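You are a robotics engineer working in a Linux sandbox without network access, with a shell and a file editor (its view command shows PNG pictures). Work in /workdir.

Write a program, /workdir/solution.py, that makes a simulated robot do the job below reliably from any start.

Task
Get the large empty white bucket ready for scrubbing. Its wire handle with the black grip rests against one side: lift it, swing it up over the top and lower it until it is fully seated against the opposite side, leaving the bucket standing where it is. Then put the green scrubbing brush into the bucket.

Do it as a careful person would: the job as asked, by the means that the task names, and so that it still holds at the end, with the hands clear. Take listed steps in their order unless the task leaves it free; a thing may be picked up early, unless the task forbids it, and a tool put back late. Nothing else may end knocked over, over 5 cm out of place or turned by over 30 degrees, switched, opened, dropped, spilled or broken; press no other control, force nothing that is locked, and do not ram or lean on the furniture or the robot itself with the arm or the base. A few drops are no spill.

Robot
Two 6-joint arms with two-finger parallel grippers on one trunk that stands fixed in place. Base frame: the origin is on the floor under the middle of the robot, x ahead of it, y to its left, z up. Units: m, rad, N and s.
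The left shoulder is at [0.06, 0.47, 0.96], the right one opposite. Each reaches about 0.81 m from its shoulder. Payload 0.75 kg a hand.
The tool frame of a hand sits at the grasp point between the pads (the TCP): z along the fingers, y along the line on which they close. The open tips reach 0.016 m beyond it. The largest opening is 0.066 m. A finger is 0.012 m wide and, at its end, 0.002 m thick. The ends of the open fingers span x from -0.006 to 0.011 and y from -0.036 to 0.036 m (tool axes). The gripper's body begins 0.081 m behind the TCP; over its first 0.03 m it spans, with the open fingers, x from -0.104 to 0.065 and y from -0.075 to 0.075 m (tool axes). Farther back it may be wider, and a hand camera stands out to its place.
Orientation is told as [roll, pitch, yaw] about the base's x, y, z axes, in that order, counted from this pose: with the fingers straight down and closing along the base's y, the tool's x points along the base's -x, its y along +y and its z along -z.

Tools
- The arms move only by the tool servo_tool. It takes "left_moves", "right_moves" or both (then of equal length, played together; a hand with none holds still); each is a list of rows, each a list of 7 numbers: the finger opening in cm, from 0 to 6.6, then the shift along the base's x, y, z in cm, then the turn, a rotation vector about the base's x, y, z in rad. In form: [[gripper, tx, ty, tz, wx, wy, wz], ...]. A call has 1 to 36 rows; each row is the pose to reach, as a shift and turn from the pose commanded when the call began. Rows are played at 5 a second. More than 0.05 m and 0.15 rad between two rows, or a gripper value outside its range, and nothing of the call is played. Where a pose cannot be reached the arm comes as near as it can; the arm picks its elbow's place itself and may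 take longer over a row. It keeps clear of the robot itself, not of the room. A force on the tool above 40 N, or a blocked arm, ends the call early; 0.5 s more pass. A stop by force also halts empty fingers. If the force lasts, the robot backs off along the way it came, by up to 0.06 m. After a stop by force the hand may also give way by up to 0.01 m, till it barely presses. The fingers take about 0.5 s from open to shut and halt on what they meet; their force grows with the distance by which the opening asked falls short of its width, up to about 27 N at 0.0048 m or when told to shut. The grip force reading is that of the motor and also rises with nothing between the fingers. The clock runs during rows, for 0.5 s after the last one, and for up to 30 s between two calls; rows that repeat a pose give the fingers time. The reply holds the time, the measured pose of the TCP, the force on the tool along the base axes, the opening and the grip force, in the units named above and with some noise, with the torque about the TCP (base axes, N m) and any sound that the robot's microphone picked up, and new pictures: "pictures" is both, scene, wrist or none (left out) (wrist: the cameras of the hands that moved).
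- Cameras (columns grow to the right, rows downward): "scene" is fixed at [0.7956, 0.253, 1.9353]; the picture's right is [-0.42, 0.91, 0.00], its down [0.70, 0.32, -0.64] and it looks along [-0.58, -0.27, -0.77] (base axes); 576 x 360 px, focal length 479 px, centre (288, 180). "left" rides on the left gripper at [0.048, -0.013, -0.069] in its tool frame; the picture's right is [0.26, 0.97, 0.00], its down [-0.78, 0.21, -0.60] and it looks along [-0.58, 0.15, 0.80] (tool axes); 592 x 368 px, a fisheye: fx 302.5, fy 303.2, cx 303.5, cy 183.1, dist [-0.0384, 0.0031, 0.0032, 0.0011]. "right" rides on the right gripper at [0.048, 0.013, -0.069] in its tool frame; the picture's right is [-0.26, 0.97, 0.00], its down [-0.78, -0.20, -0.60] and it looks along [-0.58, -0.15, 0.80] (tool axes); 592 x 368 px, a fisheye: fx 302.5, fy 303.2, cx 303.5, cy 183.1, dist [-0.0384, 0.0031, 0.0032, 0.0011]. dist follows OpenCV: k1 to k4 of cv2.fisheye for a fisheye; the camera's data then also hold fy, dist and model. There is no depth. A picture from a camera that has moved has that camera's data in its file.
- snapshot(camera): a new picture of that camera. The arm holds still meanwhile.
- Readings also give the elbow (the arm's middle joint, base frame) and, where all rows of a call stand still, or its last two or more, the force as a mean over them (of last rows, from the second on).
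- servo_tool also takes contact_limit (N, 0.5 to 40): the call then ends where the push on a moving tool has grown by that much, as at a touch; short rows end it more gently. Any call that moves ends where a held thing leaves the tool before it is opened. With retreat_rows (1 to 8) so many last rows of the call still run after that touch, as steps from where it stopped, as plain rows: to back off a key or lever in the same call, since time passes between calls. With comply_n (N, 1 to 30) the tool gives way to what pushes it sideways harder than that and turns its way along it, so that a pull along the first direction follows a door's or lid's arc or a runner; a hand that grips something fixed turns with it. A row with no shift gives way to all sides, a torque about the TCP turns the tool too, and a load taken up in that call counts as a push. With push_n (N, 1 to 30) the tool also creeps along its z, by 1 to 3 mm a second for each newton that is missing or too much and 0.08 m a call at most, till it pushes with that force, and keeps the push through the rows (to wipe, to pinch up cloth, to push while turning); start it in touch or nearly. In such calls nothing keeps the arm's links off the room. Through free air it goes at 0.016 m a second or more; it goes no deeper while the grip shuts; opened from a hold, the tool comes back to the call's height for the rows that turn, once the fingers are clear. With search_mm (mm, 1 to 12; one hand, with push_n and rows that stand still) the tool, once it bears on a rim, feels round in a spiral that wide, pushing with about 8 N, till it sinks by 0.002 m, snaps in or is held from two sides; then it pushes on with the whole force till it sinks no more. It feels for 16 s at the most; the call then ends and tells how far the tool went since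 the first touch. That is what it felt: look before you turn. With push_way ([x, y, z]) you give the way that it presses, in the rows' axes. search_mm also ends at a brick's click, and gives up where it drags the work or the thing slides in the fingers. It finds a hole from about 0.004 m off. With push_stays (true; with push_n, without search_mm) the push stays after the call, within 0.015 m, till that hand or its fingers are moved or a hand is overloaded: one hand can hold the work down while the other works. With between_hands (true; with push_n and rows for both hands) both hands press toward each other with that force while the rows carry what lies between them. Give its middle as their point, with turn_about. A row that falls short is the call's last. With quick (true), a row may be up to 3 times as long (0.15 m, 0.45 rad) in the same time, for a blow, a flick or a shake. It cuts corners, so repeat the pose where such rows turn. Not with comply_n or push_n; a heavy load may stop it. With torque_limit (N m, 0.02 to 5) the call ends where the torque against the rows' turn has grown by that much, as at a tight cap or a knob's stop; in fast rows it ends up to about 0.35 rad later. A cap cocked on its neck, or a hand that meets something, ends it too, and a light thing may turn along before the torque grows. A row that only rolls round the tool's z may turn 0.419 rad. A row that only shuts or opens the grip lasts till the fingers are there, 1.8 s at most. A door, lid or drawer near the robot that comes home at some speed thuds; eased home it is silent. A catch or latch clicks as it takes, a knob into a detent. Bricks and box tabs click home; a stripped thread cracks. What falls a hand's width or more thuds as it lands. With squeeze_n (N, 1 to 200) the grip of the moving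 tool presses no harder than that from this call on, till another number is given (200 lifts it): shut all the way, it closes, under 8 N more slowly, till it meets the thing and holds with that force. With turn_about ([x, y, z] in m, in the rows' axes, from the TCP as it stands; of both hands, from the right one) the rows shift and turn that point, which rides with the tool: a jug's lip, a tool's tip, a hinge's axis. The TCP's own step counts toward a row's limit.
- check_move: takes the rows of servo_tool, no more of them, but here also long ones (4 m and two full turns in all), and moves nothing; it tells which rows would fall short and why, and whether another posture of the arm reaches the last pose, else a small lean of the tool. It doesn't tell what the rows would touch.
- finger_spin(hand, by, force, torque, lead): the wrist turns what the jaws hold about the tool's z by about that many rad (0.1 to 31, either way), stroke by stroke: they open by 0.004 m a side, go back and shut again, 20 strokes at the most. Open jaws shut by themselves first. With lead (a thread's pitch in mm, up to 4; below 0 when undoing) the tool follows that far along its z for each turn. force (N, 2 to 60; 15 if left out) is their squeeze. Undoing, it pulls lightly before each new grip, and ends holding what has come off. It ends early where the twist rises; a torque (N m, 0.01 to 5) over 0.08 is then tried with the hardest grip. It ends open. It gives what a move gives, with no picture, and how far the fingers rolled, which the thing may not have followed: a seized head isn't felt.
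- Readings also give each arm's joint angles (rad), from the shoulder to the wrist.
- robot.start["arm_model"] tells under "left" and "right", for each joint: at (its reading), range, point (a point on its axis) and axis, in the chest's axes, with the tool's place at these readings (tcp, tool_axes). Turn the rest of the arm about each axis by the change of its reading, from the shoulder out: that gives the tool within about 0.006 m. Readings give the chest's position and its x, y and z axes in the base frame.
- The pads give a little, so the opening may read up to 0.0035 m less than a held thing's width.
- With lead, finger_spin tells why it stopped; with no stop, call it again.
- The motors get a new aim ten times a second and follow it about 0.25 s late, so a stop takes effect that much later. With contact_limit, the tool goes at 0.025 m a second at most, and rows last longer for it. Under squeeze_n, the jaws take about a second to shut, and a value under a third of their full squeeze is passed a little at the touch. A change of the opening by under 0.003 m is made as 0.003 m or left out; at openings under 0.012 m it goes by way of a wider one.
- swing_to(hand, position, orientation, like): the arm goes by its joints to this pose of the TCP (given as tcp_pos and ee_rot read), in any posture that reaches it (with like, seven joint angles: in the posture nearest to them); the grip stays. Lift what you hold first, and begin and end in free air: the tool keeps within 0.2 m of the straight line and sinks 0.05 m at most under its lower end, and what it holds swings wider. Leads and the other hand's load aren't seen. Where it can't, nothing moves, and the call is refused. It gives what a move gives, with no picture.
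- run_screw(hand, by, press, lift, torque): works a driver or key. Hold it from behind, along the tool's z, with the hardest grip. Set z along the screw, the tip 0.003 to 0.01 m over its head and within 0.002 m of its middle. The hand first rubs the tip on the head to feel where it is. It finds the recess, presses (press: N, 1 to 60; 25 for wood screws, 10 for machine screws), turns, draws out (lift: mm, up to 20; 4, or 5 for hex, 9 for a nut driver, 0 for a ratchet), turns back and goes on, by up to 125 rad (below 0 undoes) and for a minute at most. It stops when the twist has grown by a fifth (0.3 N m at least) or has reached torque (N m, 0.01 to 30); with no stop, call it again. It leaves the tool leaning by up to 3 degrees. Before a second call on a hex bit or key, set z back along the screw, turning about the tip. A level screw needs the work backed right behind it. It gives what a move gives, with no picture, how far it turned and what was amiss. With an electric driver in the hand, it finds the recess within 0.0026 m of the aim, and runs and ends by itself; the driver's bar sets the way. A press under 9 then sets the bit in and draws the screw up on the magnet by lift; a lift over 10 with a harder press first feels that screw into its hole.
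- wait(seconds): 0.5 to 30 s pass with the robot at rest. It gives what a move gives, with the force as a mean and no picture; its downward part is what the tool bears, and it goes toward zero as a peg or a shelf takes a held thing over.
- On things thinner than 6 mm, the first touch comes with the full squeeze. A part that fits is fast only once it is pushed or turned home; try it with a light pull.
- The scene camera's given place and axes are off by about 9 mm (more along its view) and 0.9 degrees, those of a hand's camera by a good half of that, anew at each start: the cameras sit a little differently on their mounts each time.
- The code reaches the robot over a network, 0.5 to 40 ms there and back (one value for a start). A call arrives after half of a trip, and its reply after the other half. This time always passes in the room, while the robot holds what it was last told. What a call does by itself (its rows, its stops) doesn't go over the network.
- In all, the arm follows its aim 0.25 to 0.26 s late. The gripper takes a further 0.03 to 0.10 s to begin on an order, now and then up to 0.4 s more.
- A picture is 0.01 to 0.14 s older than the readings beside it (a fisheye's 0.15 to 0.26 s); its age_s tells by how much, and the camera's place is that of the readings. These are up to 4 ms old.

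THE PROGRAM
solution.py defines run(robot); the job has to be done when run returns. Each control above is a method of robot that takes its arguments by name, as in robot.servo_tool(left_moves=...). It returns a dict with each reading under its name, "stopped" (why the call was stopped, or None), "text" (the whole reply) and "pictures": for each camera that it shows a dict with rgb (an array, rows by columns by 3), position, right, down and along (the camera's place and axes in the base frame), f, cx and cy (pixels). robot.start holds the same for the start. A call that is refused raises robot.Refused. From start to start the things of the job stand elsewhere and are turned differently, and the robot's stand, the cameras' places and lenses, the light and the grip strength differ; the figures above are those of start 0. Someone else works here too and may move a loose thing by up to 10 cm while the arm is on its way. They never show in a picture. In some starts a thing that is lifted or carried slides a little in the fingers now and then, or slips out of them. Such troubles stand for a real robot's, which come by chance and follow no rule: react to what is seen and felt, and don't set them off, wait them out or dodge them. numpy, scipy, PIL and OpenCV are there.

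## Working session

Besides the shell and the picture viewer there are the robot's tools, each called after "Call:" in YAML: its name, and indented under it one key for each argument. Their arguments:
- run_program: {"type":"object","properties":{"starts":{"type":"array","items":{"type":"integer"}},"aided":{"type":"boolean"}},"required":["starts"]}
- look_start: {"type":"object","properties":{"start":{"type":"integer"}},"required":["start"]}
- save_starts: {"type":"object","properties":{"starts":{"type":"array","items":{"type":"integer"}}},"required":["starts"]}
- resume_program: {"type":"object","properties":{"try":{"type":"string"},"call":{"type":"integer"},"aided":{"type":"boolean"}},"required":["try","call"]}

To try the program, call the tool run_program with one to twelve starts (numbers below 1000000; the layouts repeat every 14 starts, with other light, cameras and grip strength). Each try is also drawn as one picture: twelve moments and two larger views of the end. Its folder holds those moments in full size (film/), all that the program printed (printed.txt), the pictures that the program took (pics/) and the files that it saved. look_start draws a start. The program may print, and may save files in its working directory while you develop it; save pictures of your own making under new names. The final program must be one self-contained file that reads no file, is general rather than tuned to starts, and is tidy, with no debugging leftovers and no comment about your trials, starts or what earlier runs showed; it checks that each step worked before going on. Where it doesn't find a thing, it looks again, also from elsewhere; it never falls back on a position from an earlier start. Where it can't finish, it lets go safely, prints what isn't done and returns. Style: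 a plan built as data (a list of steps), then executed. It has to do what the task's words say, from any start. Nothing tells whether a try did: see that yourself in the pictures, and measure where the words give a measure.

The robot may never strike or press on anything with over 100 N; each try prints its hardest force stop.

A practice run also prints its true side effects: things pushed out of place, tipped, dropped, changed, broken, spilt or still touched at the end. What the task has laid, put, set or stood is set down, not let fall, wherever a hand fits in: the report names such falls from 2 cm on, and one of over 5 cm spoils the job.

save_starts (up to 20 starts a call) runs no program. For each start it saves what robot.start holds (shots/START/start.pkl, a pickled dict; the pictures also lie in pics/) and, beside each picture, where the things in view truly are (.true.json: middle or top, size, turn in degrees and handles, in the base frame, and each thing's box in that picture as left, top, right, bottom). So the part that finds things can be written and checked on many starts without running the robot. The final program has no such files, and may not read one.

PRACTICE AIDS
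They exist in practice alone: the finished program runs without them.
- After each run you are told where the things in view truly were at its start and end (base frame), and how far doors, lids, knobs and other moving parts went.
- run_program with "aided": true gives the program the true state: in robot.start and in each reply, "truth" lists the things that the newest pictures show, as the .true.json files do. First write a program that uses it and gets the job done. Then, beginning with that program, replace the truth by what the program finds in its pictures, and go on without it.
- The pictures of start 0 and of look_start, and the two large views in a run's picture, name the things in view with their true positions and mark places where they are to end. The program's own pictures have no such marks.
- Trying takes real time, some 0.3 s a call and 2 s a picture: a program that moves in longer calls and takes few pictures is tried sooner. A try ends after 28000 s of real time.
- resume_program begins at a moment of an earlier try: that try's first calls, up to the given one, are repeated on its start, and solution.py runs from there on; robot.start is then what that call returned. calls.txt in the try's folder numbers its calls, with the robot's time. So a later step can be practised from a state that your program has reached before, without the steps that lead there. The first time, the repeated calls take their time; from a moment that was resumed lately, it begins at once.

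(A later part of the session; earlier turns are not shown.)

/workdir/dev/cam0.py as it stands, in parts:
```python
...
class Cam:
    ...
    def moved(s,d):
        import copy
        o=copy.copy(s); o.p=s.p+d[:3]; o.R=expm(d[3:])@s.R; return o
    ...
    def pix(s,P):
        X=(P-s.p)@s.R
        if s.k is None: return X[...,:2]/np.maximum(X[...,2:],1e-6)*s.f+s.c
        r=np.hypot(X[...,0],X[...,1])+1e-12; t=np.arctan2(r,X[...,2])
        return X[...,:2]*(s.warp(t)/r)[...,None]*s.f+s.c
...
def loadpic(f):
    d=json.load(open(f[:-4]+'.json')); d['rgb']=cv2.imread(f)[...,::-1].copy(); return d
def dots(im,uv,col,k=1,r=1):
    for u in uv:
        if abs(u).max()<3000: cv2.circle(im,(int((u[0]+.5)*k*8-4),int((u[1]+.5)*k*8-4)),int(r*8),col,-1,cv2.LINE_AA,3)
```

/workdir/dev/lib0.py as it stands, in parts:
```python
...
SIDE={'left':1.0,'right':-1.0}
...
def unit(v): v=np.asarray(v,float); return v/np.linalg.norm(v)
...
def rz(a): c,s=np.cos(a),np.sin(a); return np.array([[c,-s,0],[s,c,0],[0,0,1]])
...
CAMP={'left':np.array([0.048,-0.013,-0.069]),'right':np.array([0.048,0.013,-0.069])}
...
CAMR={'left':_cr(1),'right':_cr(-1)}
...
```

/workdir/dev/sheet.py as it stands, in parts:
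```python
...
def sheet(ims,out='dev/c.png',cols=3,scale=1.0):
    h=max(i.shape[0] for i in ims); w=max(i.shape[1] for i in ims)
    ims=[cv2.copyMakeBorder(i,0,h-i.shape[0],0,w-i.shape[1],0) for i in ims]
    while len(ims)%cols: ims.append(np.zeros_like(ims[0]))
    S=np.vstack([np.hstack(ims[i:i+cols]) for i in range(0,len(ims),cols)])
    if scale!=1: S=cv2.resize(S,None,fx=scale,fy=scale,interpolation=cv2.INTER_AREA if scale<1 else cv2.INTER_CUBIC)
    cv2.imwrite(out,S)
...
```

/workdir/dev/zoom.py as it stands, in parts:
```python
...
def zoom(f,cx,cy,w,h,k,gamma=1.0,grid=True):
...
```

View /workdir/dev/c.png

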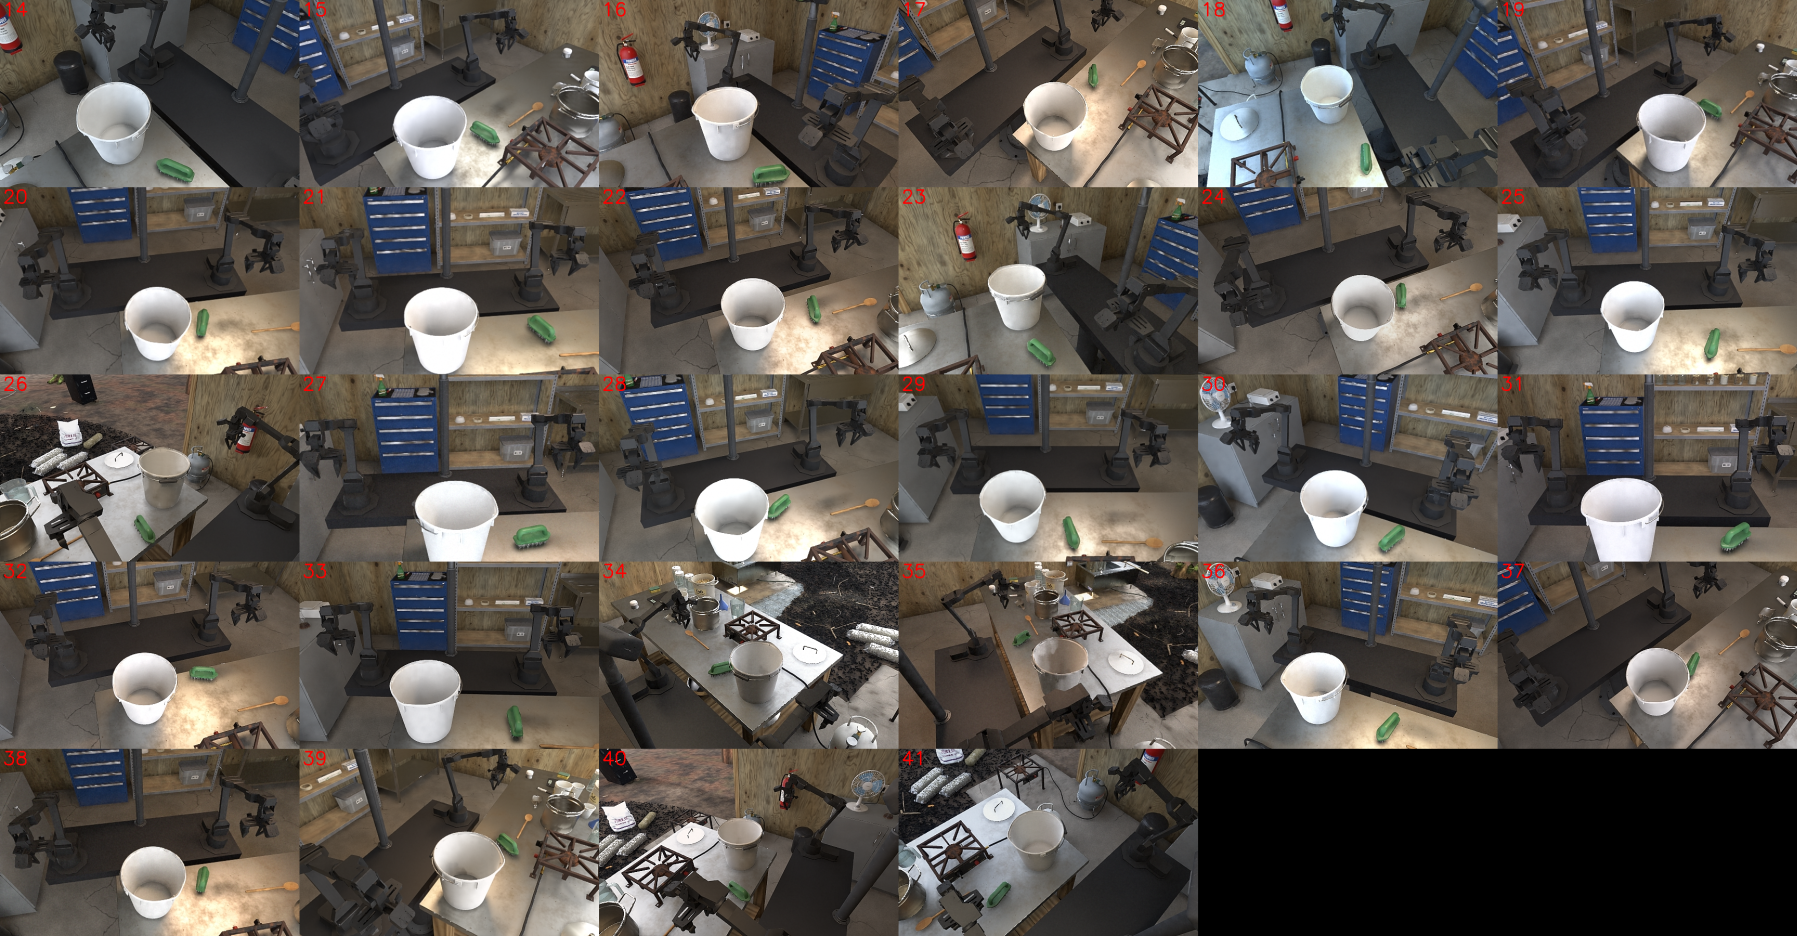

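```bash
cd /workdir; cat > dev/edge0.py <<'E'
def sample(img,uv):
    sh=uv.shape[:-1]; m=uv.reshape(-1,2).astype(np.float32); n=len(m); pad=-n%1024
    m=np.concatenate([m,np.zeros((pad,2),np.float32)]).reshape(-1,1024,2)
    o=cv2.remap(img,m,None,cv2.INTER_LINEAR,borderMode=cv2.BORDER_REPLICATE)
    return o.reshape(-1,*img.shape[2:])[:n].reshape(sh+img.shape[2:])
def loggray(rgb,sig=0.7):
    return cv2.GaussianBlur(np.log(rgb.astype(np.float32).mean(2)+20),(0,0),sig)
def find_edges(g,uv,n,reach,pol=0,sig=None):
    """offset along n of the best step; pol +1: brighter towards +n"""
    s=np.arange(-reach-1,reach+1.01,0.5); t=np.stack([-n[:,1],n[:,0]],1)
    P=uv[:,None]+s[None,:,None]*n[:,None]
    v=sum(sample(g,P+k*t[:,None]) for k in (-1.5,0,1.5))/3
    d=v[:,2:]-v[:,:-2]; s=s[1:-1]; pol=np.broadcast_to(pol,(len(uv),))[:,None]
    d=np.where(pol==0,abs(d),d*pol)
    peak=(d[:,1:-1]>=d[:,2:])&(d[:,1:-1]>d[:,:-2])&(d[:,1:-1]>0.006)
    w=np.where(peak,np.sqrt(np.clip(d[:,1:-1],0,0.3))*np.exp(-0.5*(s[1:-1]/(sig or reach*0.6))**2),0)
    i=w.argmax(1)+1; k=np.arange(len(uv)); a,b,c=d[k,i-1],d[k,i],d[k,i+1]
    off=s[i]+0.5*np.clip(0.5*(a-c)/np.minimum(a-2*b+c,-1e-9),-1,1)
    return off,np.where(w.max(1)>0,b,0)
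def normals(uv,uv2):
    t=uv2-uv; t/=np.linalg.norm(t,axis=-1,keepdims=True)+1e-12; return np.stack([t[...,1],-t[...,0]],-1)
E
cat > dev/fing.py <<'E'
exec(open('dev/lib0.py').read()); exec(open('dev/cam0.py').read()); exec(open('dev/edge0.py').read())
import sys; sys.path.insert(0,'dev'); from zoom import *
from scipy.optimize import least_squares
def toolcam(pic,h):
    C=Cam(pic); C.p=CAMP[h].copy(); C.R=CAMR[h].copy(); return C
# model: x0,width,dy, top edge slope(x,y), inner edge slope(x,y), tip thickness
M0=np.array([0.0,0.012,0.001,0.12,0.25,-0.12,0.0,0.0])
def fmodel(m,gap):
    P=[];T=[]
    for s in (-1,1):
        y=s*(gap/2+m[2]); a=np.array([m[0]+m[1]/2,y,0.016]); b=np.array([m[0]-m[1]/2,y,0.016])
        d1=np.array([m[3],s*m[4],-1]); d2=np.array([m[5],s*m[6],-1]); t=np.linspace(0.002,0.022,12)[:,None]
        P+=[a+[0,s*m[7],0]+t*d1,a+(b-a)*np.linspace(.2,.8,8)[:,None],b+np.linspace(0.003,0.035,12)[:,None]*d2]
        T+=[np.tile(s*d1,(12,1)),np.tile(s*unit(a-b),(8,1)),np.tile(-s*d2,(12,1))]
    return np.vstack(P),np.vstack(T)
def coarse(C,g,m,gap):
    P,T=fmodel(m,gap); gx=cv2.GaussianBlur(cv2.Sobel(g,-1,1,0)/8,(0,0),2); gy=cv2.GaussianBlur(cv2.Sobel(g,-1,0,1)/8,(0,0),2); G=np.dstack([gx,gy])
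    n=normals(C.pix(P),C.pix(P+T*1e-4))
    D=np.stack(np.meshgrid(np.arange(-.012,.0121,.001),np.arange(-.012,.0121,.001),np.arange(-.024,.0241,.002)),-1).reshape(-1,3)@C.R.T
    v=(sample(G,C.pix(P[None]-D[:,None]))*n).sum(-1); s=np.tanh(v/0.05).mean(1); return np.r_[D[s.argmax()],0,0,0],s.max()
data=[]
for s in range(42):
    for h in SIDE: data.append((h,[(loadpic(f'shots/{s}/pics/000_{h}.png'),0.066)]))
L=pickle.load(open('runs/005_start13/log.pkl','rb'))
for h in SIDE:
    data.append((h,[(e[3]['pictures'][h],e[3][h+'_finger_gap']) for e in L if e[0]=='shot' and e[1]==h and e[2] in('g4.0','g6.6','g2.0')][::-1]))
    print([g for _,g in data[-1][1]])
cams=[toolcam(d[0][0],h) for h,d in data]; gs=[[loggray(p['rgb']) for p,_ in d] for h,d in data]
m=M0.copy(); X=[];S=[]
for C,g,(h,d) in zip(cams,gs,data):
    x,s=coarse(C,g[0],m,d[0][1]); X.append(x); S.append(s)
X=np.array(X); print(np.round(S,2))
from scipy.sparse import lil_matrix
for it,reach in enumerate((8,5,3,2)):
    obs=[]
    for i,(C,g,(h,d)) in enumerate(zip(cams,gs,data)):
        for gg,(p,gap) in zip(g,d):
            P,T=fmodel(m,gap); Ci=C.moved(X[i]); uv=Ci.pix(P); n=normals(uv,Ci.pix(P+T*1e-4)); o,st=find_edges(gg,uv,n,reach,1)
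            obs.append((i,gap,uv+o[:,None]*n,n,np.clip(st/0.1,0,1)))
    def res(z):
        m=z[:8]; X=z[8:].reshape(-1,6); r=[]
        for i,gap,t,n,w in obs:
            e=((cams[i].moved(X[i]).pix(fmodel(m,gap)[0])-t)*n).sum(1)/0.4; r.append(w*np.sign(e)*np.sqrt(2*np.log1p(e*e/2)))
        r+=[np.r_[(X[i,:3]@cams[i].R)/[.003,.003,.008],X[i,3:]/0.006] for i in range(len(X))]
        return np.concatenate(r+[[(m[1]-0.012)/0.002,(m[7])/0.002,(m[3]-.12)/.3,(m[4]-.25)/.3,m[6]/.1]])
    z=np.r_[m,X.ravel()]; J=lil_matrix((len(res(z)),len(z))); J[:,:8]=1; k=0
    for o in obs: J[k:k+64,8+6*o[0]:14+6*o[0]]=1; k+=64
    for i in range(len(X)): J[k:k+6,8+6*i:14+6*i]=1; k+=6
    r=least_squares(res,z,jac_sparsity=J,x_scale='jac',max_nfev=25); m=r.x[:8]; X=r.x[8:].reshape(-1,6); print(m.round(4),r.cost/len(obs))
Xc=np.array([x[:3]@C.R for x,C in zip(X,cams)]); print(Xc.mean(0),Xc.std(0),abs(Xc).max(0),X[:,3:].std(0)); print(X[-2:].round(4),X[:2].round(4))
ims=[]
for i,j in [(0,0),(1,0),(5,0),(84,0),(84,1),(85,1)]:
    p,gap=data[i][1][j]; im=zoom(p['rgb'][...,::-1].copy(),305,170,600,340,2,0.6,False); uv=cams[i].moved(X[i]).pix(fmodel(m,gap)[0])
    dots(im,(uv-[305,170])*2+[300,170],(0,0,255)); ims.append(im)
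sheet(ims)
E
time python3 dev/fing.py
```

```text
[0.0659, 0.02, 0.04]
[0.0657, 0.02, 0.04]
[0.93 0.75 0.95 0.92 0.93 0.74 0.91 0.88 0.88 0.69 0.9  0.68 0.91 0.73
 0.92 0.7  0.87 0.72 0.91 0.88 0.9  0.74 0.88 0.64 0.95 0.87 0.81 0.7
 0.88 0.64 0.89 0.93 0.91 0.68 0.92 0.8  0.95 0.89 0.86 0.73 0.88 0.63
 0.89 0.84 0.85 0.75 0.93 0.72 0.89 0.84 0.85 0.76 0.9  0.57 0.81 0.62
 0.89 0.86 0.83 0.84 0.88 0.62 0.88 0.84 0.98 0.86 0.88 0.76 0.9  0.72
 0.91 0.78 0.94 0.75 0.87 0.69 0.88 0.83 0.86 0.71 0.94 0.76 0.9  0.67
 0.81 0.7 ]
[ 3.600e-03  9.400e-03 -1.000e-04  1.998e-01  3.843e-01 -3.040e-01
  7.620e-02  1.200e-03] 20.112608825722347
[ 0.0037  0.0097  0.      0.2072  0.4168 -0.3579  0.0976  0.0017] 12.943687045917393
[ 0.0037  0.0097  0.      0.2069  0.4196 -0.3615  0.0993  0.0018] 12.116050149925472
[ 0.0037  0.0097 -0.      0.2067  0.4205 -0.3617  0.0994  0.0018] 11.32111560266284
[-0.00072745  0.00015261  0.00084641] [0.00322485 0.00294339 0.00722252] [0.00809555 0.00711743 0.01934996] [0.00577689 0.00420943 0.00975377]
[[-0.0055 -0.0004  0.0058  0.004  -0.0058  0.0015]
 [-0.0024 -0.0019 -0.0047  0.0006  0.0046 -0.0056]] [[ 0.0016 -0.0039 -0.0026 -0.0111  0.0003 -0.0019]
 [-0.0067 -0.0014  0.0143 -0.0032 -0.0027 -0.0006]]
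real	0m20.810s
user	0m20.348s
sys	0m0.829s
```

View /workdir/dev/c.png

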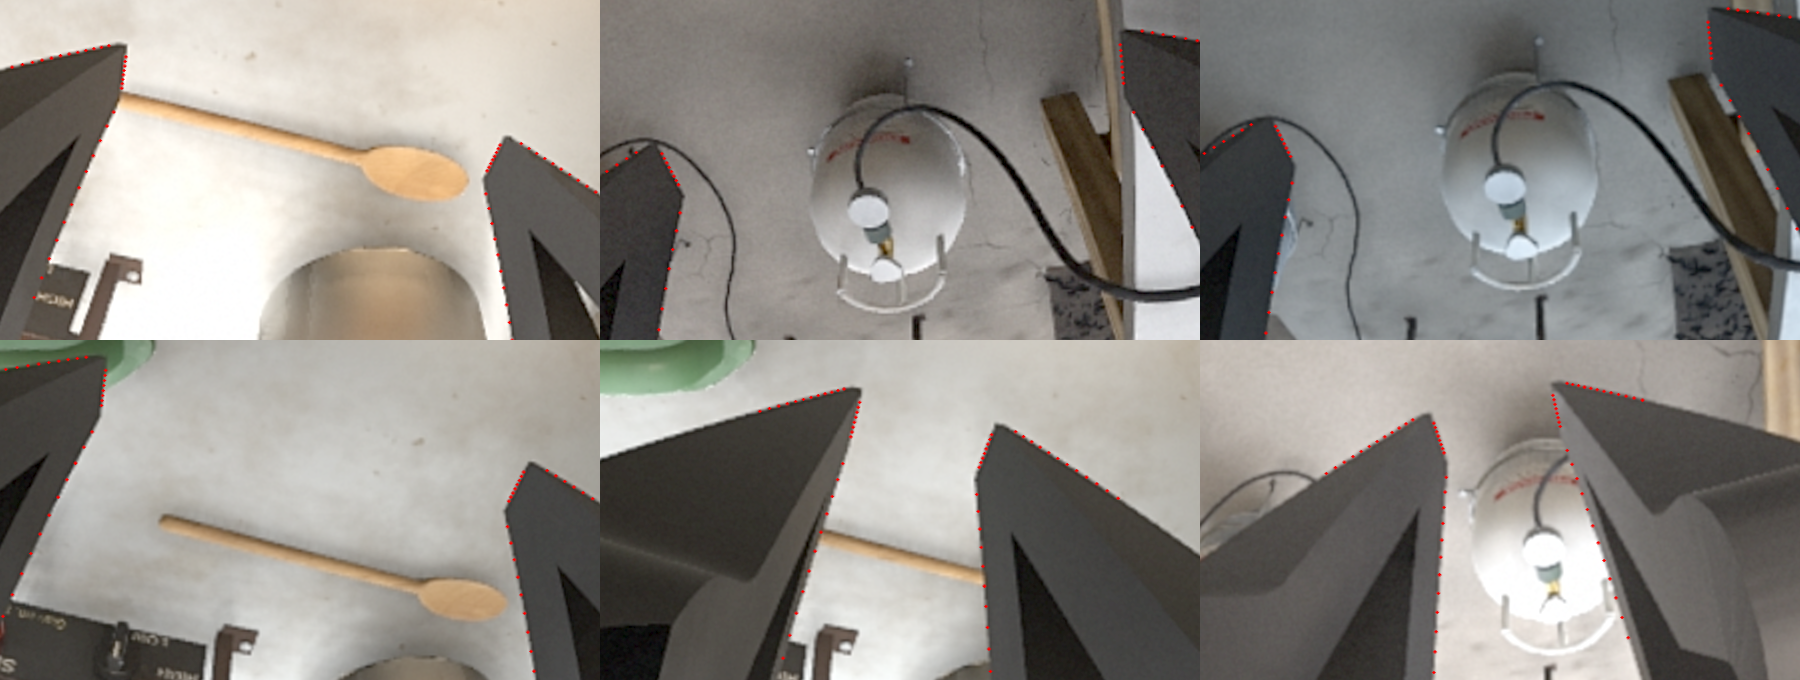

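```bash
cd /workdir; python3 - <<'E'
s=open('dev/fing.py').read()
s=s.replace("M0=np.array([0.0,0.012,0.001,0.12,0.25,-0.12,0.0,0.0])","M0=np.tile([0.0037,0.0097,0,0.2067,0.4205,-0.3617,0.0994,0.0018],2)")
s=s.replace("def fmodel(m,gap):\n    P=[];T=[]\n    for s in (-1,1):","def fmodel(mm,gap):\n    P=[];T=[]\n    for s,m in ((-1,mm[:8]),(1,mm[8:])):")
s=s.replace("m=z[:8]; X=z[8:]","m=z[:16]; X=z[16:]").replace("J[:,:8]=1","J[:,:16]=1").replace("8+6*o[0]:14+6*o[0]","16+6*o[0]:22+6*o[0]").replace("8+6*i:14+6*i","16+6*i:22+6*i").replace("m=r.x[:8]; X=r.x[8:]","m=r.x[:16]; X=r.x[16:]")
s=s.replace("[[(m[1]-0.012)/0.002,(m[7])/0.002,(m[3]-.12)/.3,(m[4]-.25)/.3,m[6]/.1]]","[(m-M0)/np.tile([.002,.002,.001,.3,.3,.3,.1,.002],2)]")
s=s.replace("gs=[[loggray(p['rgb'])","gs=[[sqgray(p['rgb'])").replace("data=[]","def sqgray(rgb): return cv2.GaussianBlur(rgb.astype(np.float32).mean(2)/80,(0,0),0.7)\ndata=[]").replace("print(np.round(S,2))","print(min(S))").replace("print(m.round(4),r.cost","print(m.round(4).tolist(),r.cost")
open('dev/fing.py','w').write(s)
E
python3 dev/fing.py
```

```text
[0.0659, 0.02, 0.04]
[0.0657, 0.02, 0.04]
0.7095942556791848
[0.004, 0.0098, -0.0001, 0.2041, 0.4237, -0.3558, 0.0953, 0.0018, 0.0038, 0.0096, -0.0001, 0.2083, 0.4157, -0.3646, 0.1049, 0.0027] 17.263987208246814
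[0.004, 0.0098, -0.0001, 0.2056, 0.4195, -0.3548, 0.0948, 0.0019, 0.0038, 0.0096, -0.0001, 0.2078, 0.4174, -0.367, 0.1068, 0.0027] 12.307913726325332
[0.004, 0.0098, -0.0001, 0.2056, 0.4192, -0.3549, 0.0948, 0.0019, 0.0038, 0.0096, -0.0001, 0.2082, 0.4164, -0.3673, 0.107, 0.0027] 10.587621896525098
[0.004, 0.0098, -0.0001, 0.2055, 0.4192, -0.355, 0.0949, 0.0019, 0.0038, 0.0096, -0.0001, 0.2079, 0.4172, -0.3673, 0.1069, 0.0027] 9.364662099953234
[-2.01874865e-05  1.81287650e-04 -2.02712616e-04] [0.00319188 0.00282185 0.00750061] [0.00764565 0.00705516 0.01933574] [0.00599677 0.00440367 0.00773484]
[[-0.0052  0.      0.0058  0.0074 -0.0058  0.0046]
 [-0.002  -0.0015 -0.0045  0.0047  0.0029 -0.004 ]] [[ 0.0018 -0.0036 -0.0026 -0.0089  0.0003 -0.0002]
 [-0.0065 -0.001   0.0145  0.0005 -0.0027  0.001 ]]
```

```bash
cd /workdir; cat > dev/fit0.py <<'E'
TABLE=0.86
def finger_edges(gap):
    P=[];T=[]
    for s in (-1,1):
        a=np.array([0.0088,s*gap/2,0.016]); b=np.array([-0.001,s*gap/2,0.016])
        d1=np.array([0.207,s*0.418,-1]); d2=np.array([-0.36,s*0.1,-1])
        P+=[a+[0,s*0.0022,0]+np.linspace(0.002,0.022,12)[:,None]*d1,a+(b-a)*np.linspace(.2,.8,8)[:,None],b+np.linspace(0.003,0.035,12)[:,None]*d2]
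        T+=[np.tile(s*d1,(12,1)),np.tile(s*unit(a-b),(8,1)),np.tile(-s*d2,(12,1))]
    return np.vstack(P),np.vstack(T)
def finger_mask(C,gap,shape=(368,592),grow=4):
    m=np.zeros(shape,np.uint8); t=np.linspace(0,1,10)[:,None]
    for s in (-1,1):
        a=np.array([0.0088,s*gap/2,0.016]); b=np.array([-0.001,s*gap/2,0.016])
        top=C.pix(a+[0,s*0.0022,0]+t*0.07*np.array([0.207,s*0.418,-1])); inner=C.pix(b+t*0.08*np.array([-0.36,s*0.1,-1]))
        X=296+s*600
        poly=np.vstack([top[::-1],C.pix(a)[None],inner,[[inner[-1,0],600],[X,600],[X,top[-1,1]]]])
        cv2.fillPoly(m,[poly.round().astype(np.int32)],1)
    yy,xx=np.indices(shape); m[np.hypot(xx-C.c[0],yy-C.c[1])>300]=1
    m=cv2.dilate(m,np.ones((2*grow+1,)*2,np.uint8)); m[:2]=m[-2:]=1; m[:,:2]=m[:,-2:]=1
    return m
def gray(rgb): return cv2.GaussianBlur(np.sqrt(rgb.astype(np.float32)+8)/5,(0,0),0.7)
def profiles(g,uv,n,reach,pol):
    s=np.arange(-reach-1,reach+1.01,0.5); t=np.stack([-n[:,1],n[:,0]],1); P=uv[:,None]+s[None,:,None]*n[:,None]
    v=sum(sample(g,P+k*t[:,None]) for k in (-2,-.7,.7,2))/4
    d=v[:,2:]-v[:,:-2]; s=s[1:-1]; lum=d.mean(-1); mag=np.sqrt((d*d).mean(-1))
    d=np.where(pol[:,None]*lum<0,0.0,mag)
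    a,b,c=d[:,:-2],d[:,1:-1],d[:,2:]
    pk=np.where((b>=a)&(b>c),b,0); pos=s[1:-1]+0.5*np.clip(0.5*(a-c)/np.minimum(a-2*b+c,-1e-9),-1,1)
    K=min(7,pk.shape[1]); i=np.argsort(-pk,1)[:,:K]
    pk=np.take_along_axis(pk,i,1); return np.take_along_axis(pos,i,1),np.clip((pk-0.006)/(pk+0.025),0,1)
def align(views,x0,mean,info,reaches,rng=np.random.default_rng(0),trials=600):
    """views: (gray, mask, contours(x)->(P,T,pol,wt), project(x,P)->uv)"""
    x=x0.copy(); n=len(x)
    for reach in reaches:
        J=[];S=[];Q=[];W=[]
        for g,mask,contours,project in views:
            P,T,pol,wt=contours(x); uv=project(x,P); ij=uv.round().astype(int)
            ok=(ij>=0).all(1)&(ij[:,0]<mask.shape[1])&(ij[:,1]<mask.shape[0]); ok[ok]=mask[ij[ok,1],ij[ok,0]]==0
            P,T,pol,wt,uv=P[ok],T[ok],pol[ok],wt[ok],uv[ok]
            if len(P)<3: continue
            nr=normals(uv,project(x,P+T*1e-4)); s,q=profiles(g,uv,nr,reach,pol)
            q=q*(sample(mask.astype(np.float32),uv[:,None]+s[...,None]*nr[:,None])<0.5)
            J.append(np.stack([((project(x+e*1e-5,P)-uv)*nr).sum(1)/1e-5 for e in np.eye(n)],1)); S.append(s);Q.append(q);W.append(wt)
        if not J: return x,0.0,info
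        J,S,Q,W=map(np.concatenate,(J,S,Q,W)); N=len(J); g0=info@(mean-x)
        def score(D,sig):
            e=(D@J.T)[...,None]-S; L=(Q*np.exp(-0.5*(e/sig)**2)); dd=x+D-mean
            return L.max(-1)@W-0.5*np.einsum('ti,ij,tj->t',dd,info,dd),L
        sig=max(0.8,reach/14); D=np.zeros((1,n))
        if reach>3:
            pr=W*Q.max(1)+1e-9; i=rng.choice(N,(trials,min(n,6)),p=pr/pr.sum()); k=(Q[i]**2*rng.random(Q[i].shape)).argmax(-1)
            A=J[i]/2; b=S[i,k]/2
            D=np.vstack([D,np.linalg.solve(A.transpose(0,2,1)@A+info,((A*b[...,None]).sum(1)+g0)[...,None])[...,0]])
            D=D[np.r_[0,np.argsort(-score(D.astype(np.float32),sig*2)[0])[:24]]]
        for sg in (sig*2.5,sig*2,sig*1.5,sig*1.2,sig,sig,sig):
            L=score(D,sg)[1]; k=L.argmax(-1); w=L.max(-1)*W/sg**2; t=S[np.arange(N),k]
            H=np.einsum('tn,ni,nj->tij',w,J,J,optimize=True)+info; D=np.linalg.solve(H,((w*t)@J+g0)[...,None])[...,0]
        sc,L=score(D,sig); b=sc.argmax(); x=x+D[b]
    return x,L[b].max(-1)@W/W.sum(),H[b]
def toolcam(pic,h):
    C=Cam(pic); C.p=CAMP[h].copy(); C.R=CAMR[h].copy(); return C
def calibrate(h,pics):
    C=toolcam(pics[0][0],h); info=np.zeros((6,6)); info[:3,:3]=C.R@np.diag(np.array([.0032,.0032,.008])**-2)@C.R.T; info[3:,3:]=np.eye(3)/0.005**2
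    V=[(gray(p['rgb']),np.zeros((368,592),np.uint8),lambda x,gap=gap:(*finger_edges(gap),np.ones(64),np.ones(64)),lambda x,P:C.moved(x).pix(P)) for p,gap in pics]
    x,q,_=align(V,np.zeros(6),np.zeros(6),info,(36,16,6,3)); return C.moved(x),q
def wristcam(pic,h,cal):
    C=Cam(pic); R=C.R@CAMR[h].T; p=C.p-R@CAMP[h]; C.p=p+R@cal.p; C.R=R@cal.R; C.tcp=p; C.tool=R; return C
NAMES='Rc hw zc hh A w rb rt Rg Lg g0 g1 Ra Rr rw zg pw'.split()
B0=dict(Rc=.131,hw=.004,zc=.259,hh=.006,A=.008,w=.45,rb=.098,rt=.127,Rg=.146,Lg=.046,g0=.0105,g1=.009,Ra=.14,Rr=.146,rw=.002,zg=0.245,pw=1.5)
def hidden(P,c,b,shrink=0.002):
    d=c-P; L=np.linalg.norm(d,axis=1,keepdims=True); X=P[:,None]+(d/L)[:,None]*np.minimum(np.geomspace(0.004,0.32,28),L)[...,None]
    z=X[...,2]; r=np.where(z>b['zc']-b['hh'],b['Rc']+b['hw'],b['rb']+(b['rt']-b['rb'])*z/0.25)
    return ((np.hypot(X[...,0],X[...,1])<r-shrink)&(z>0)&(z<b['zc']+b['hh']-shrink)).any(1)
def bucket_parts(c,b,psi=-0.052):
    out={}; az=np.linspace(-np.pi,np.pi,120,endpoint=False)+0.01; er=np.c_[np.cos(az),np.sin(az),0*az]; et=np.c_[-np.sin(az),np.cos(az),0*az]
    def rad(az): return b['Rc']+b['A']*np.clip(1-abs(az%(2*np.pi)-np.pi)/b['w'],1e-9,1)**b['pw']
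    C=er*rad(az)[:,None]+UP*b['zc']; T=et+er*((rad(az+.01)-rad(az-.01))/.02/b['Rc'])[:,None]
    v=c-C; nr,nz=-v[:,2],(v*er).sum(1); k=np.hypot(nr*b['hw'],nz*b['hh']); off=er*(nr*b['hw']**2/k)[:,None]+UP*(nz*b['hh']**2/k)[:,None]
    near=nz>0; s=1 if c[2]>b['zc'] else -1
    out['rim_out']=(C-off,T,~hidden(C-off,c,b)); out['rim_in']=(C+off,T,near&~hidden(C+off,c,b))
    z=np.linspace(0.015,0.2,14); r=b['rb']+(b['rt']-b['rb'])*z/0.25; sl=(b['rt']-b['rb'])/0.25
    da=np.arccos(np.clip((b['rb']+sl*c[2])/np.hypot(c[0],c[1]),-1,1)); P=[];T=[]
    for s in(-1,1):
        a=np.arctan2(c[1],c[0])+s*da; e=np.array([np.cos(a),np.sin(a),0]); P.append(r[:,None]*e+z[:,None]*UP); T.append(np.tile(e*sl+UP,(14,1)))
    P=np.vstack(P); out['wall']=(P,np.vstack(T),~hidden(P,c,b)&(da>0.2))
    P=er[::3]*b['rb']; out['foot']=(P,et[::3],~hidden(P,c,b,0.001))
    e=np.array([np.cos(psi),0,np.sin(psi)]); ay=np.array([0,1.,0]); G=e*b['Rg']+UP*b['zg']; y=np.linspace(-.9,.9,12)
    n=unit(np.cross(c-G,ay)); r=b['g0']+(b['g1']-b['g0'])*y*y
    P=np.vstack([G+y[:,None]*b['Lg']*ay+s*r[:,None]*n for s in(1,-1)]); out['grip']=(P,np.vstack([np.tile(-s*ay,(12,1)) for s in(1,-1)]),~hidden(P,c,b,0))
    m=np.cross(ay,n); P=[];T=[]
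    for s in(1,-1):
        E=G+s*b['Lg']*ay; f=-np.sign((c-E)@ay*s)*np.sign((c-E)@m)*-1; t=np.linspace(-1,1,6)[:,None]
        f=-f; P.append(E+b['g1']*(np.sin(t)*n+f*np.cos(t)*m)); T.append(np.cos(t)*n-f*np.sin(t)*m)
    P=np.vstack(P); out['ends']=(P,np.vstack(T),~hidden(P,c,b,0))
    t=np.r_[np.linspace(0.42,1.4,20),-np.linspace(0.42,1.4,20)][:,None]
    Wc=UP*b['zg']+e*b['Rr']*np.cos(t)+ay*b['Ra']*np.sin(t); T=-e*b['Rr']*np.sin(t)+ay*b['Ra']*np.cos(t); T/=np.linalg.norm(T,axis=1,keepdims=True)
    n=np.cross(T,c-Wc); n/=np.linalg.norm(n,axis=1,keepdims=True); P=np.vstack([Wc+b['rw']*n,Wc-b['rw']*n]); out['wire']=(P,np.vstack([T,T]),~hidden(P,c,b,0))
    return out
WT=dict(rim_out=1,rim_in=.6,wall=1,foot=.7,grip=1.5,ends=1.5,wire=.5)
def bucket_contours(c,b,psi=-0.052):
    o=bucket_parts(c,b,psi); P=np.vstack([p[v] for p,t,v in o.values()])
    return P,np.vstack([t[v] for p,t,v in o.values()]),np.zeros(len(P)),np.concatenate([np.full(v.sum(),WT[k]) for k,(p,t,v) in o.items()])
def local(C,xy,yaw):
    import copy
    o=copy.copy(C); R=rz(yaw); o.p=R.T@(C.p-np.r_[xy,TABLE]); o.R=R.T@C.R; return o
E
cat > dev/ba.py <<'E'
for f in 'lib0 cam0 edge0 fit0'.split(): exec(open(f'dev/{f}.py').read())
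import sys,time; sys.path.insert(0,'dev'); from zoom import *
from scipy.optimize import least_squares
V=[]
for run,xy,yaw,nmax in (('004_start0',(.458,-.17),np.arctan2(.0055,-.146),6),('005_start13',(.46,.01),np.radians(-117.3),99)):
    L=pickle.load(open(f'runs/{run}/log.pkl','rb'))
    for h in SIDE:
        sh=[e for e in L if e[0]=='shot' and e[1]==h and e[2][0]=='(']
        if nmax==6 and h=='left': continue
        cal,q=calibrate(h,[(e[3]['pictures'][h],0.066) for e in sh[:4]]); print(h,cal.p-CAMP[h],q)
        for e in sh[:nmax]:
            C=local(wristcam(e[3]['pictures'][h],h,cal),xy,yaw); V.append(dict(C=C,g=gray(C.rgb),mask=finger_mask(cal,0.066),sig=np.array([.008]*3+[.03]*3),r=e[3],h=h,yaw=yaw,run=run))
for s in range(42):
    T={t['name']:t for t in json.load(open(f'shots/{s}/pics/000_scene.true.json'))['things']}; ax=T['bucket handle']['axis']
    C=local(Cam(loadpic(f'shots/{s}/pics/000_scene.png')),T['bucket']['centre'][:2],np.radians(T['bucket']['yaw']-90))
    m=np.zeros((360,576),np.uint8); m[:2]=m[-2:]=1; V.append(dict(C=C,g=gray(C.rgb),mask=m,sig=np.array([.009]*3+[.01]*3)))
b=dict(B0)
from scipy.sparse import lil_matrix
for v in V: v['x']=np.zeros(6)
for it in range(5):
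    t0=time.time()
    for v in V:
        C=v['C']; v['x'],v['q'],_=align([(v['g'],v['mask'],lambda x:bucket_contours(C.moved(x).p,b),lambda x,P:C.moved(x).pix(P))],v['x'],np.zeros(6),np.diag(v['sig']**-2),(30,12,5,3) if it<3 else (4,3))
    print(time.time()-t0,np.round([v['q'] for v in V[:24]],2),np.mean([v['q'] for v in V[24:]]))
    # joint Gauss-Newton on shape and poses
    for reach in (5,3,3):
        nb=len(NAMES); Hs=np.zeros((nb,nb)); gs=np.zeros(nb); keep=[]
        for v in V:
            C=v['C'].moved(v['x'])
            def allp(b,C): o=bucket_parts(C.p,b); return [np.concatenate([x[i] for x in o.values()]) for i in range(3)],np.concatenate([np.full(len(x[0]),WT[k]) for k,x in o.items()])
            (P,T,vis),wt=allp(b,C); uv=C.pix(P); ij=uv.round().astype(int); ok=vis&(ij>=0).all(1)&(ij[:,0]<v['mask'].shape[1])&(ij[:,1]<v['mask'].shape[0]); ok[ok]=v['mask'][ij[ok,1],ij[ok,0]]==0
            n=normals(uv,C.pix(P+T*1e-4))[ok]; uv=uv[ok]; s,q=profiles(v['g'],uv,n,reach,np.zeros(len(n))); L=q*np.exp(-.5*(s/(reach/2.5))**2); k=L.argmax(1); s=s[np.arange(len(s)),k]; w=L.max(1)*wt[ok]/0.7**2
            Jb=np.stack([((C.pix(allp({**b,k:b[k]+1e-5},C)[0][0][ok])-uv)*n).sum(1)/1e-5 for k in NAMES],1)
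            Jx=np.stack([((v['C'].moved(v['x']+e*1e-5).pix(P[ok])-uv)*n).sum(1)/1e-5 for e in np.eye(6)],1)
            I=np.diag(v['sig']**-2); Hx=(Jx.T*w)@Jx+I; Hxb=(Jx.T*w)@Jb; gx=(Jx.T*w)@s-I@v['x']; Hi=np.linalg.inv(Hx)
            Hs+=(Jb.T*w)@Jb-Hxb.T@Hi@Hxb; gs+=(Jb.T*w)@s-Hxb.T@Hi@gx; keep.append((Hi,Hxb,gx))
        sg=np.array([{'w':.2,'pw':.7,'zg':.00005}.get(k,.004) for k in NAMES]); cur=np.array([b[k]-B0[k] for k in NAMES]); Hs+=np.diag(sg**-2); gs-=cur/sg**2
        a=np.array([k in('zc','hh') for k in NAMES])*1.; Hs+=np.outer(a,a)*1e9; gs+=a*(0.265-b['zc']-b['hh'])*1e9
        d=np.linalg.solve(Hs,gs); b={k:b[k]+x for k,x in zip(NAMES,d)}
        for v,(Hi,Hxb,gx) in zip(V,keep): v['x']=v['x']+Hi@(gx-Hxb@d)
    print({k:round(float(x),4) for k,x in b.items()})
pickle.dump((b,V),open('dev/ba.pkl','wb'))
ims=[]
for v in [V[i] for i in (0,3,4,9,12,14,18,20,23)]:
    C=v['C'].moved(v['x']); im=C.rgb[...,::-1].copy(); im=(255*(im/255)**.7).astype(np.uint8); dots(im,C.pix(bucket_contours(C.p,b)[0]),(0,0,255),r=0.8); ims.append(im)
sheet(ims)
E
time python3 dev/ba.py
```

```text
right [-0.00642685 -0.00125873  0.01432835] 0.829127447432904
left [-0.00517672 -0.00072169  0.00572829] 0.8762050190156754
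right [-0.00146946 -0.00146285 -0.00491924] 0.757904480581166
5.6660730838775635 [0.54 0.65 0.79 0.53 0.53 0.47 0.5  0.55 0.62 0.63 0.6  0.51 0.47 0.47
 0.58 0.5  0.53 0.47 0.47 0.5  0.42 0.44 0.48 0.51] 0.6200024771163909
{'Rc': 0.136, 'hw': 0.0031, 'zc': 0.259, 'hh': 0.0061, 'A': 0.0099, 'w': 0.462, 'rb': 0.1025, 'rt': 0.1325, 'Rg': 0.1496, 'Lg': 0.0471, 'g0': 0.0102, 'g1': 0.0087, 'Ra': 0.1443, 'Rr': 0.1498, 'rw': 0.0018, 'zg': 0.2448, 'pw': 1.3367}
5.379811763763428 [0.55 0.63 0.89 0.56 0.54 0.54 0.57 0.61 0.62 0.61 0.6  0.53 0.58 0.5
 0.55 0.53 0.58 0.5  0.46 0.53 0.45 0.47 0.49 0.51] 0.6868539037706202
{'Rc': 0.1373, 'hw': 0.0028, 'zc': 0.2591, 'hh': 0.006, 'A': 0.0104, 'w': 0.4683, 'rb': 0.1033, 'rt': 0.1336, 'Rg': 0.1495, 'Lg': 0.0469, 'g0': 0.01, 'g1': 0.0081, 'Ra': 0.1453, 'Rr': 0.1496, 'rw': 0.0015, 'zg': 0.2448, 'pw': 1.3305}
5.153220891952515 [0.59 0.67 0.89 0.55 0.51 0.58 0.59 0.6  0.61 0.6  0.57 0.52 0.56 0.53
 0.56 0.56 0.57 0.47 0.51 0.53 0.42 0.49 0.52 0.46] 0.7039487751122834
{'Rc': 0.1374, 'hw': 0.0026, 'zc': 0.2591, 'hh': 0.006, 'A': 0.0105, 'w': 0.4686, 'rb': 0.1033, 'rt': 0.1339, 'Rg': 0.1485, 'Lg': 0.0466, 'g0': 0.0099, 'g1': 0.0077, 'Ra': 0.1455, 'Rr': 0.1488, 'rw': 0.0013, 'zg': 0.2449, 'pw': 1.2908}
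1.844951868057251 [0.6  0.71 0.91 0.53 0.51 0.56 0.6  0.6  0.6  0.61 0.57 0.54 0.6  0.55
 0.55 0.54 0.56 0.45 0.51 0.51 0.44 0.48 0.53 0.48] 0.7134117199433433
{'Rc': 0.1376, 'hw': 0.0026, 'zc': 0.2591, 'hh': 0.006, 'A': 0.0104, 'w': 0.4637, 'rb': 0.1034, 'rt': 0.134, 'Rg': 0.1476, 'Lg': 0.0461, 'g0': 0.01, 'g1': 0.0077, 'Ra': 0.1457, 'Rr': 0.1481, 'rw': 0.0013, 'zg': 0.2449, 'pw': 1.2472}
1.8511710166931152 [0.63 0.72 0.91 0.52 0.5  0.56 0.61 0.6  0.6  0.61 0.57 0.53 0.61 0.55
 0.55 0.56 0.57 0.46 0.52 0.52 0.5  0.53 0.54 0.46] 0.7194758904597139
{'Rc': 0.1377, 'hw': 0.0026, 'zc': 0.259, 'hh': 0.006, 'A': 0.0104, 'w': 0.4611, 'rb': 0.1035, 'rt': 0.1341, 'Rg': 0.1466, 'Lg': 0.0454, 'g0': 0.0101, 'g1': 0.0077, 'Ra': 0.1459, 'Rr': 0.1473, 'rw': 0.0013, 'zg': 0.2449, 'pw': 1.2278}
real	0m41.367s
user	0m59.573s
sys	0m2.040s
```

View /workdir/dev/c.png

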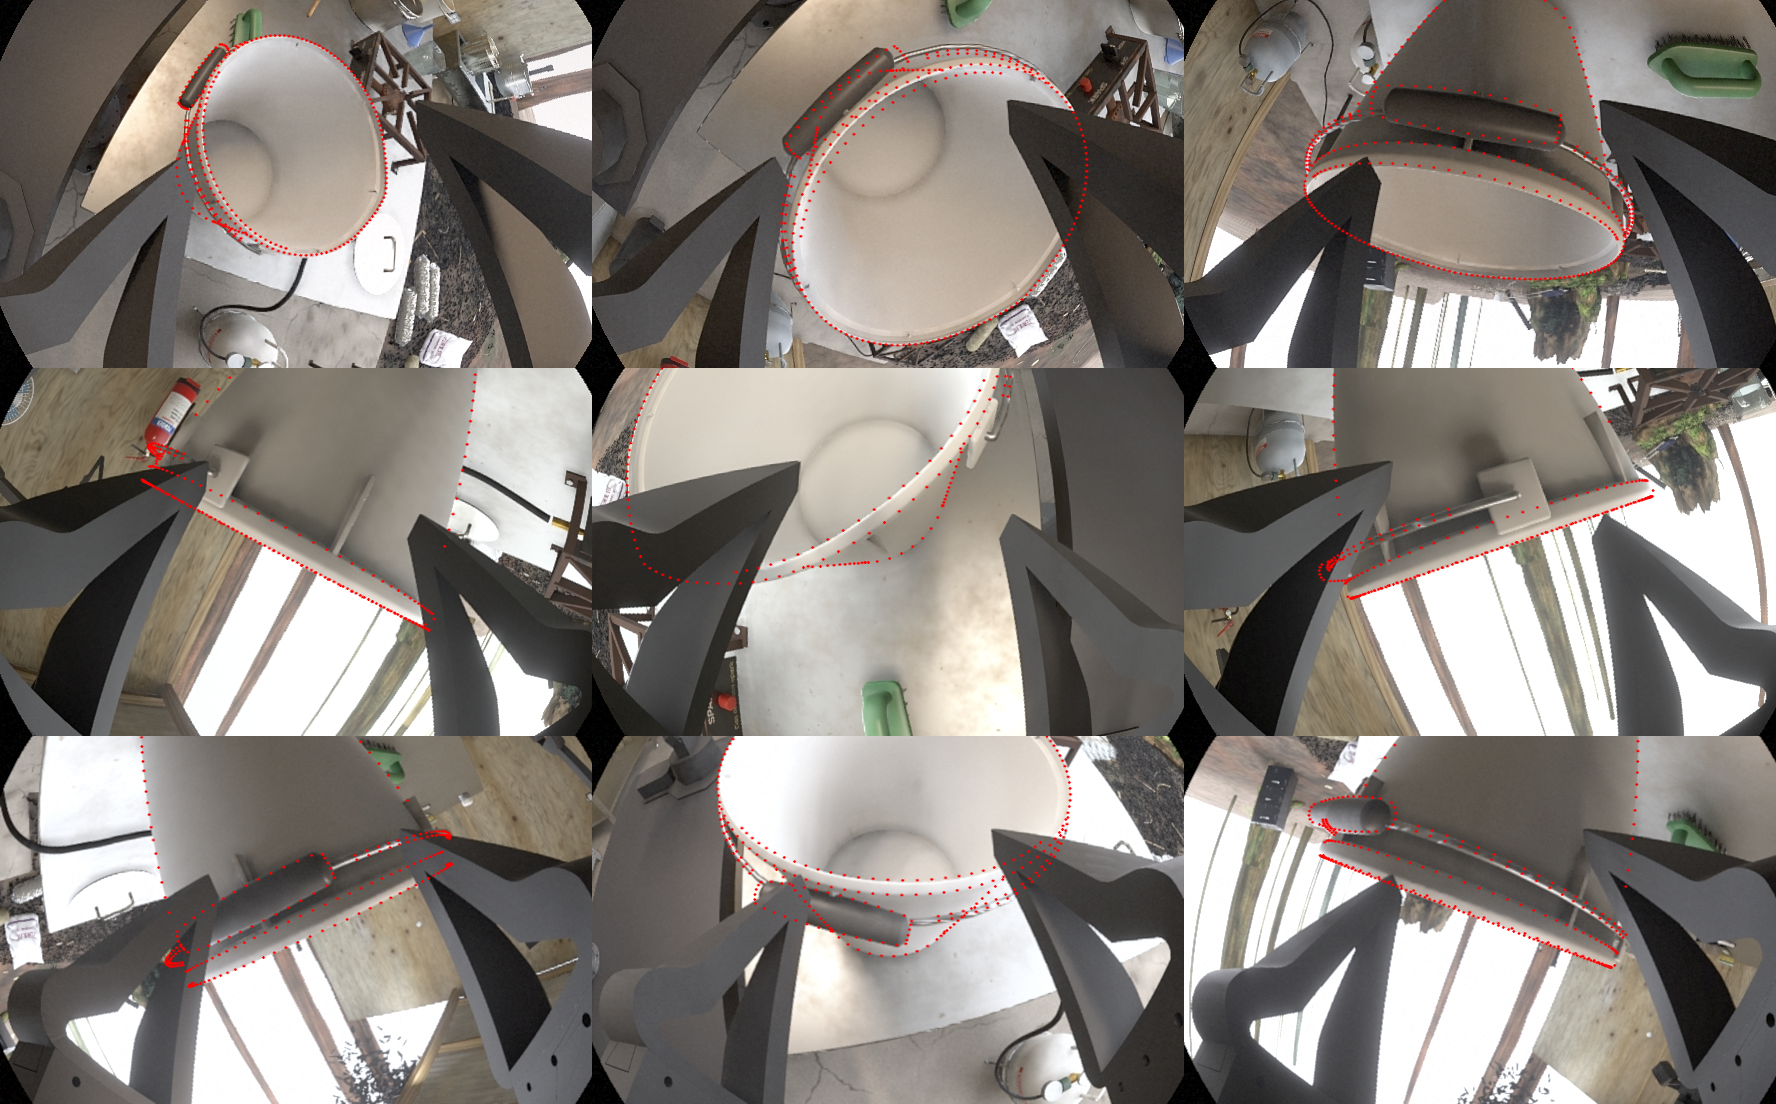

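```bash
cd /workdir; cat > dev/t.py <<'E'
for f in 'lib0 cam0 edge0 fit0'.split(): exec(open(f'dev/{f}.py').read())
import sys,time; sys.path.insert(0,'dev'); from zoom import *
b,V=pickle.load(open('dev/ba.pkl','rb'))
for i,v in enumerate(V[:24]): print(i,v['h'],v['C'].p.round(3),(v['x'][:3]*1000).round(1),np.degrees(v['x'][3:]).round(1))
ims=[]
for i,cx,cy,k,g in [(3,310,130,2.6,1),(21,300,150,2.6,1),(2,150,120,3.5,1.6),(4,290,150,2.6,.6)]:
    v=V[i]; C=v['C'].moved(v['x']); im=zoom(C.rgb[...,::-1].copy(),cx,cy,900,560,k,g,False); dots(im,(C.pix(bucket_contours(C.p,b)[0])-[cx,cy])*k+[450,280],(0,0,255),r=1); ims.append(im)
sheet(ims,cols=2)
E
python3 dev/t.py
```

```text
0 right [0.156 0.182 0.534] [-2.5  3.6  5.8] [ 0.   0.3 -0.3]
1 right [0.073 0.083 0.468] [ 3.6 -1.1  4. ] [-0.2  0.9 -2.4]
2 right [-0.    -0.002  0.426] [-2.5  0.9  3.6] [-0.8  0.6 -1. ]
3 right [ 0.187 -0.009  0.422] [8.3 4.3 0.7] [-1.   1.7  1.5]
4 right [ 0.258 -0.007  0.327] [  0.7 -10.6   2.7] [-1.2  0.5 -1.4]
5 right [0.275 0.001 0.247] [ 4.9  2.7 -0.9] [-1.3  0.6  2.4]
6 left [-0.084 -0.196  0.533] [-3.6  4.   5.7] [-0.9  1.   1.7]
7 left [-0.108 -0.265  0.376] [5.8 1.2 4.2] [-0.4  0.1  2.2]
8 left [-0.13  -0.325  0.242] [ 1.3 -1.2  3.9] [ 0.2 -1.3  0.9]
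9 left [-0.102 -0.257  0.26 ] [12.6 -3.2  5. ] [-1.   1.   3.1]
10 left [-0.196 -0.191  0.258] [14.3 -1.6 -1. ] [-0.2 -1.7  1.5]
11 left [-0.145 -0.133  0.381] [ 1.9 -4.9 -3.3] [-2.1 -0.2 -1.4]
12 left [-0.069 -0.157  0.373] [-5.1 -3.6 -4.3] [-2.4 -1.   0.4]
13 left [ 0.008 -0.177  0.381] [12.3 -5.   5.4] [ 2.6 -1.6  2. ]
14 left [ 0.02  -0.269  0.258] [-4.  -2.3  7.4] [ 0.1 -0.6 -0.1]
15 right [ 0.218 -0.045  0.54 ] [ 0.6 -0.4 -1.1] [ 2.1 -0.8 -0.7]
16 right [ 0.29  -0.058  0.378] [-3.9  0.2  3.7] [ 0.3 -0.7  0.9]
17 right [ 0.353 -0.074  0.244] [-0.7 -0.2 -0.3] [ 1.3 -0.4  1.6]
18 right [ 0.281 -0.059  0.262] [ 9.4 -0.3 -5.8] [2.8 0.2 1.9]
19 right [0.278 0.057 0.263] [-0.9  2.7  2. ] [ 1.1 -1.9  1.2]
20 right [0.2   0.043 0.39 ] [1.6 3.6 1. ] [1.8 1.6 0.1]
21 right [ 0.178 -0.036  0.386] [-0.4  9.   0.1] [1.7 0.5 1. ]
22 right [ 0.145 -0.114  0.391] [-1.3  0.8 -1.6] [ 2.1 -1.1  0.3]
23 right [ 0.222 -0.174  0.263] [-1.7  4.1  3.3] [ 1.4 -1.4  2.4]
```

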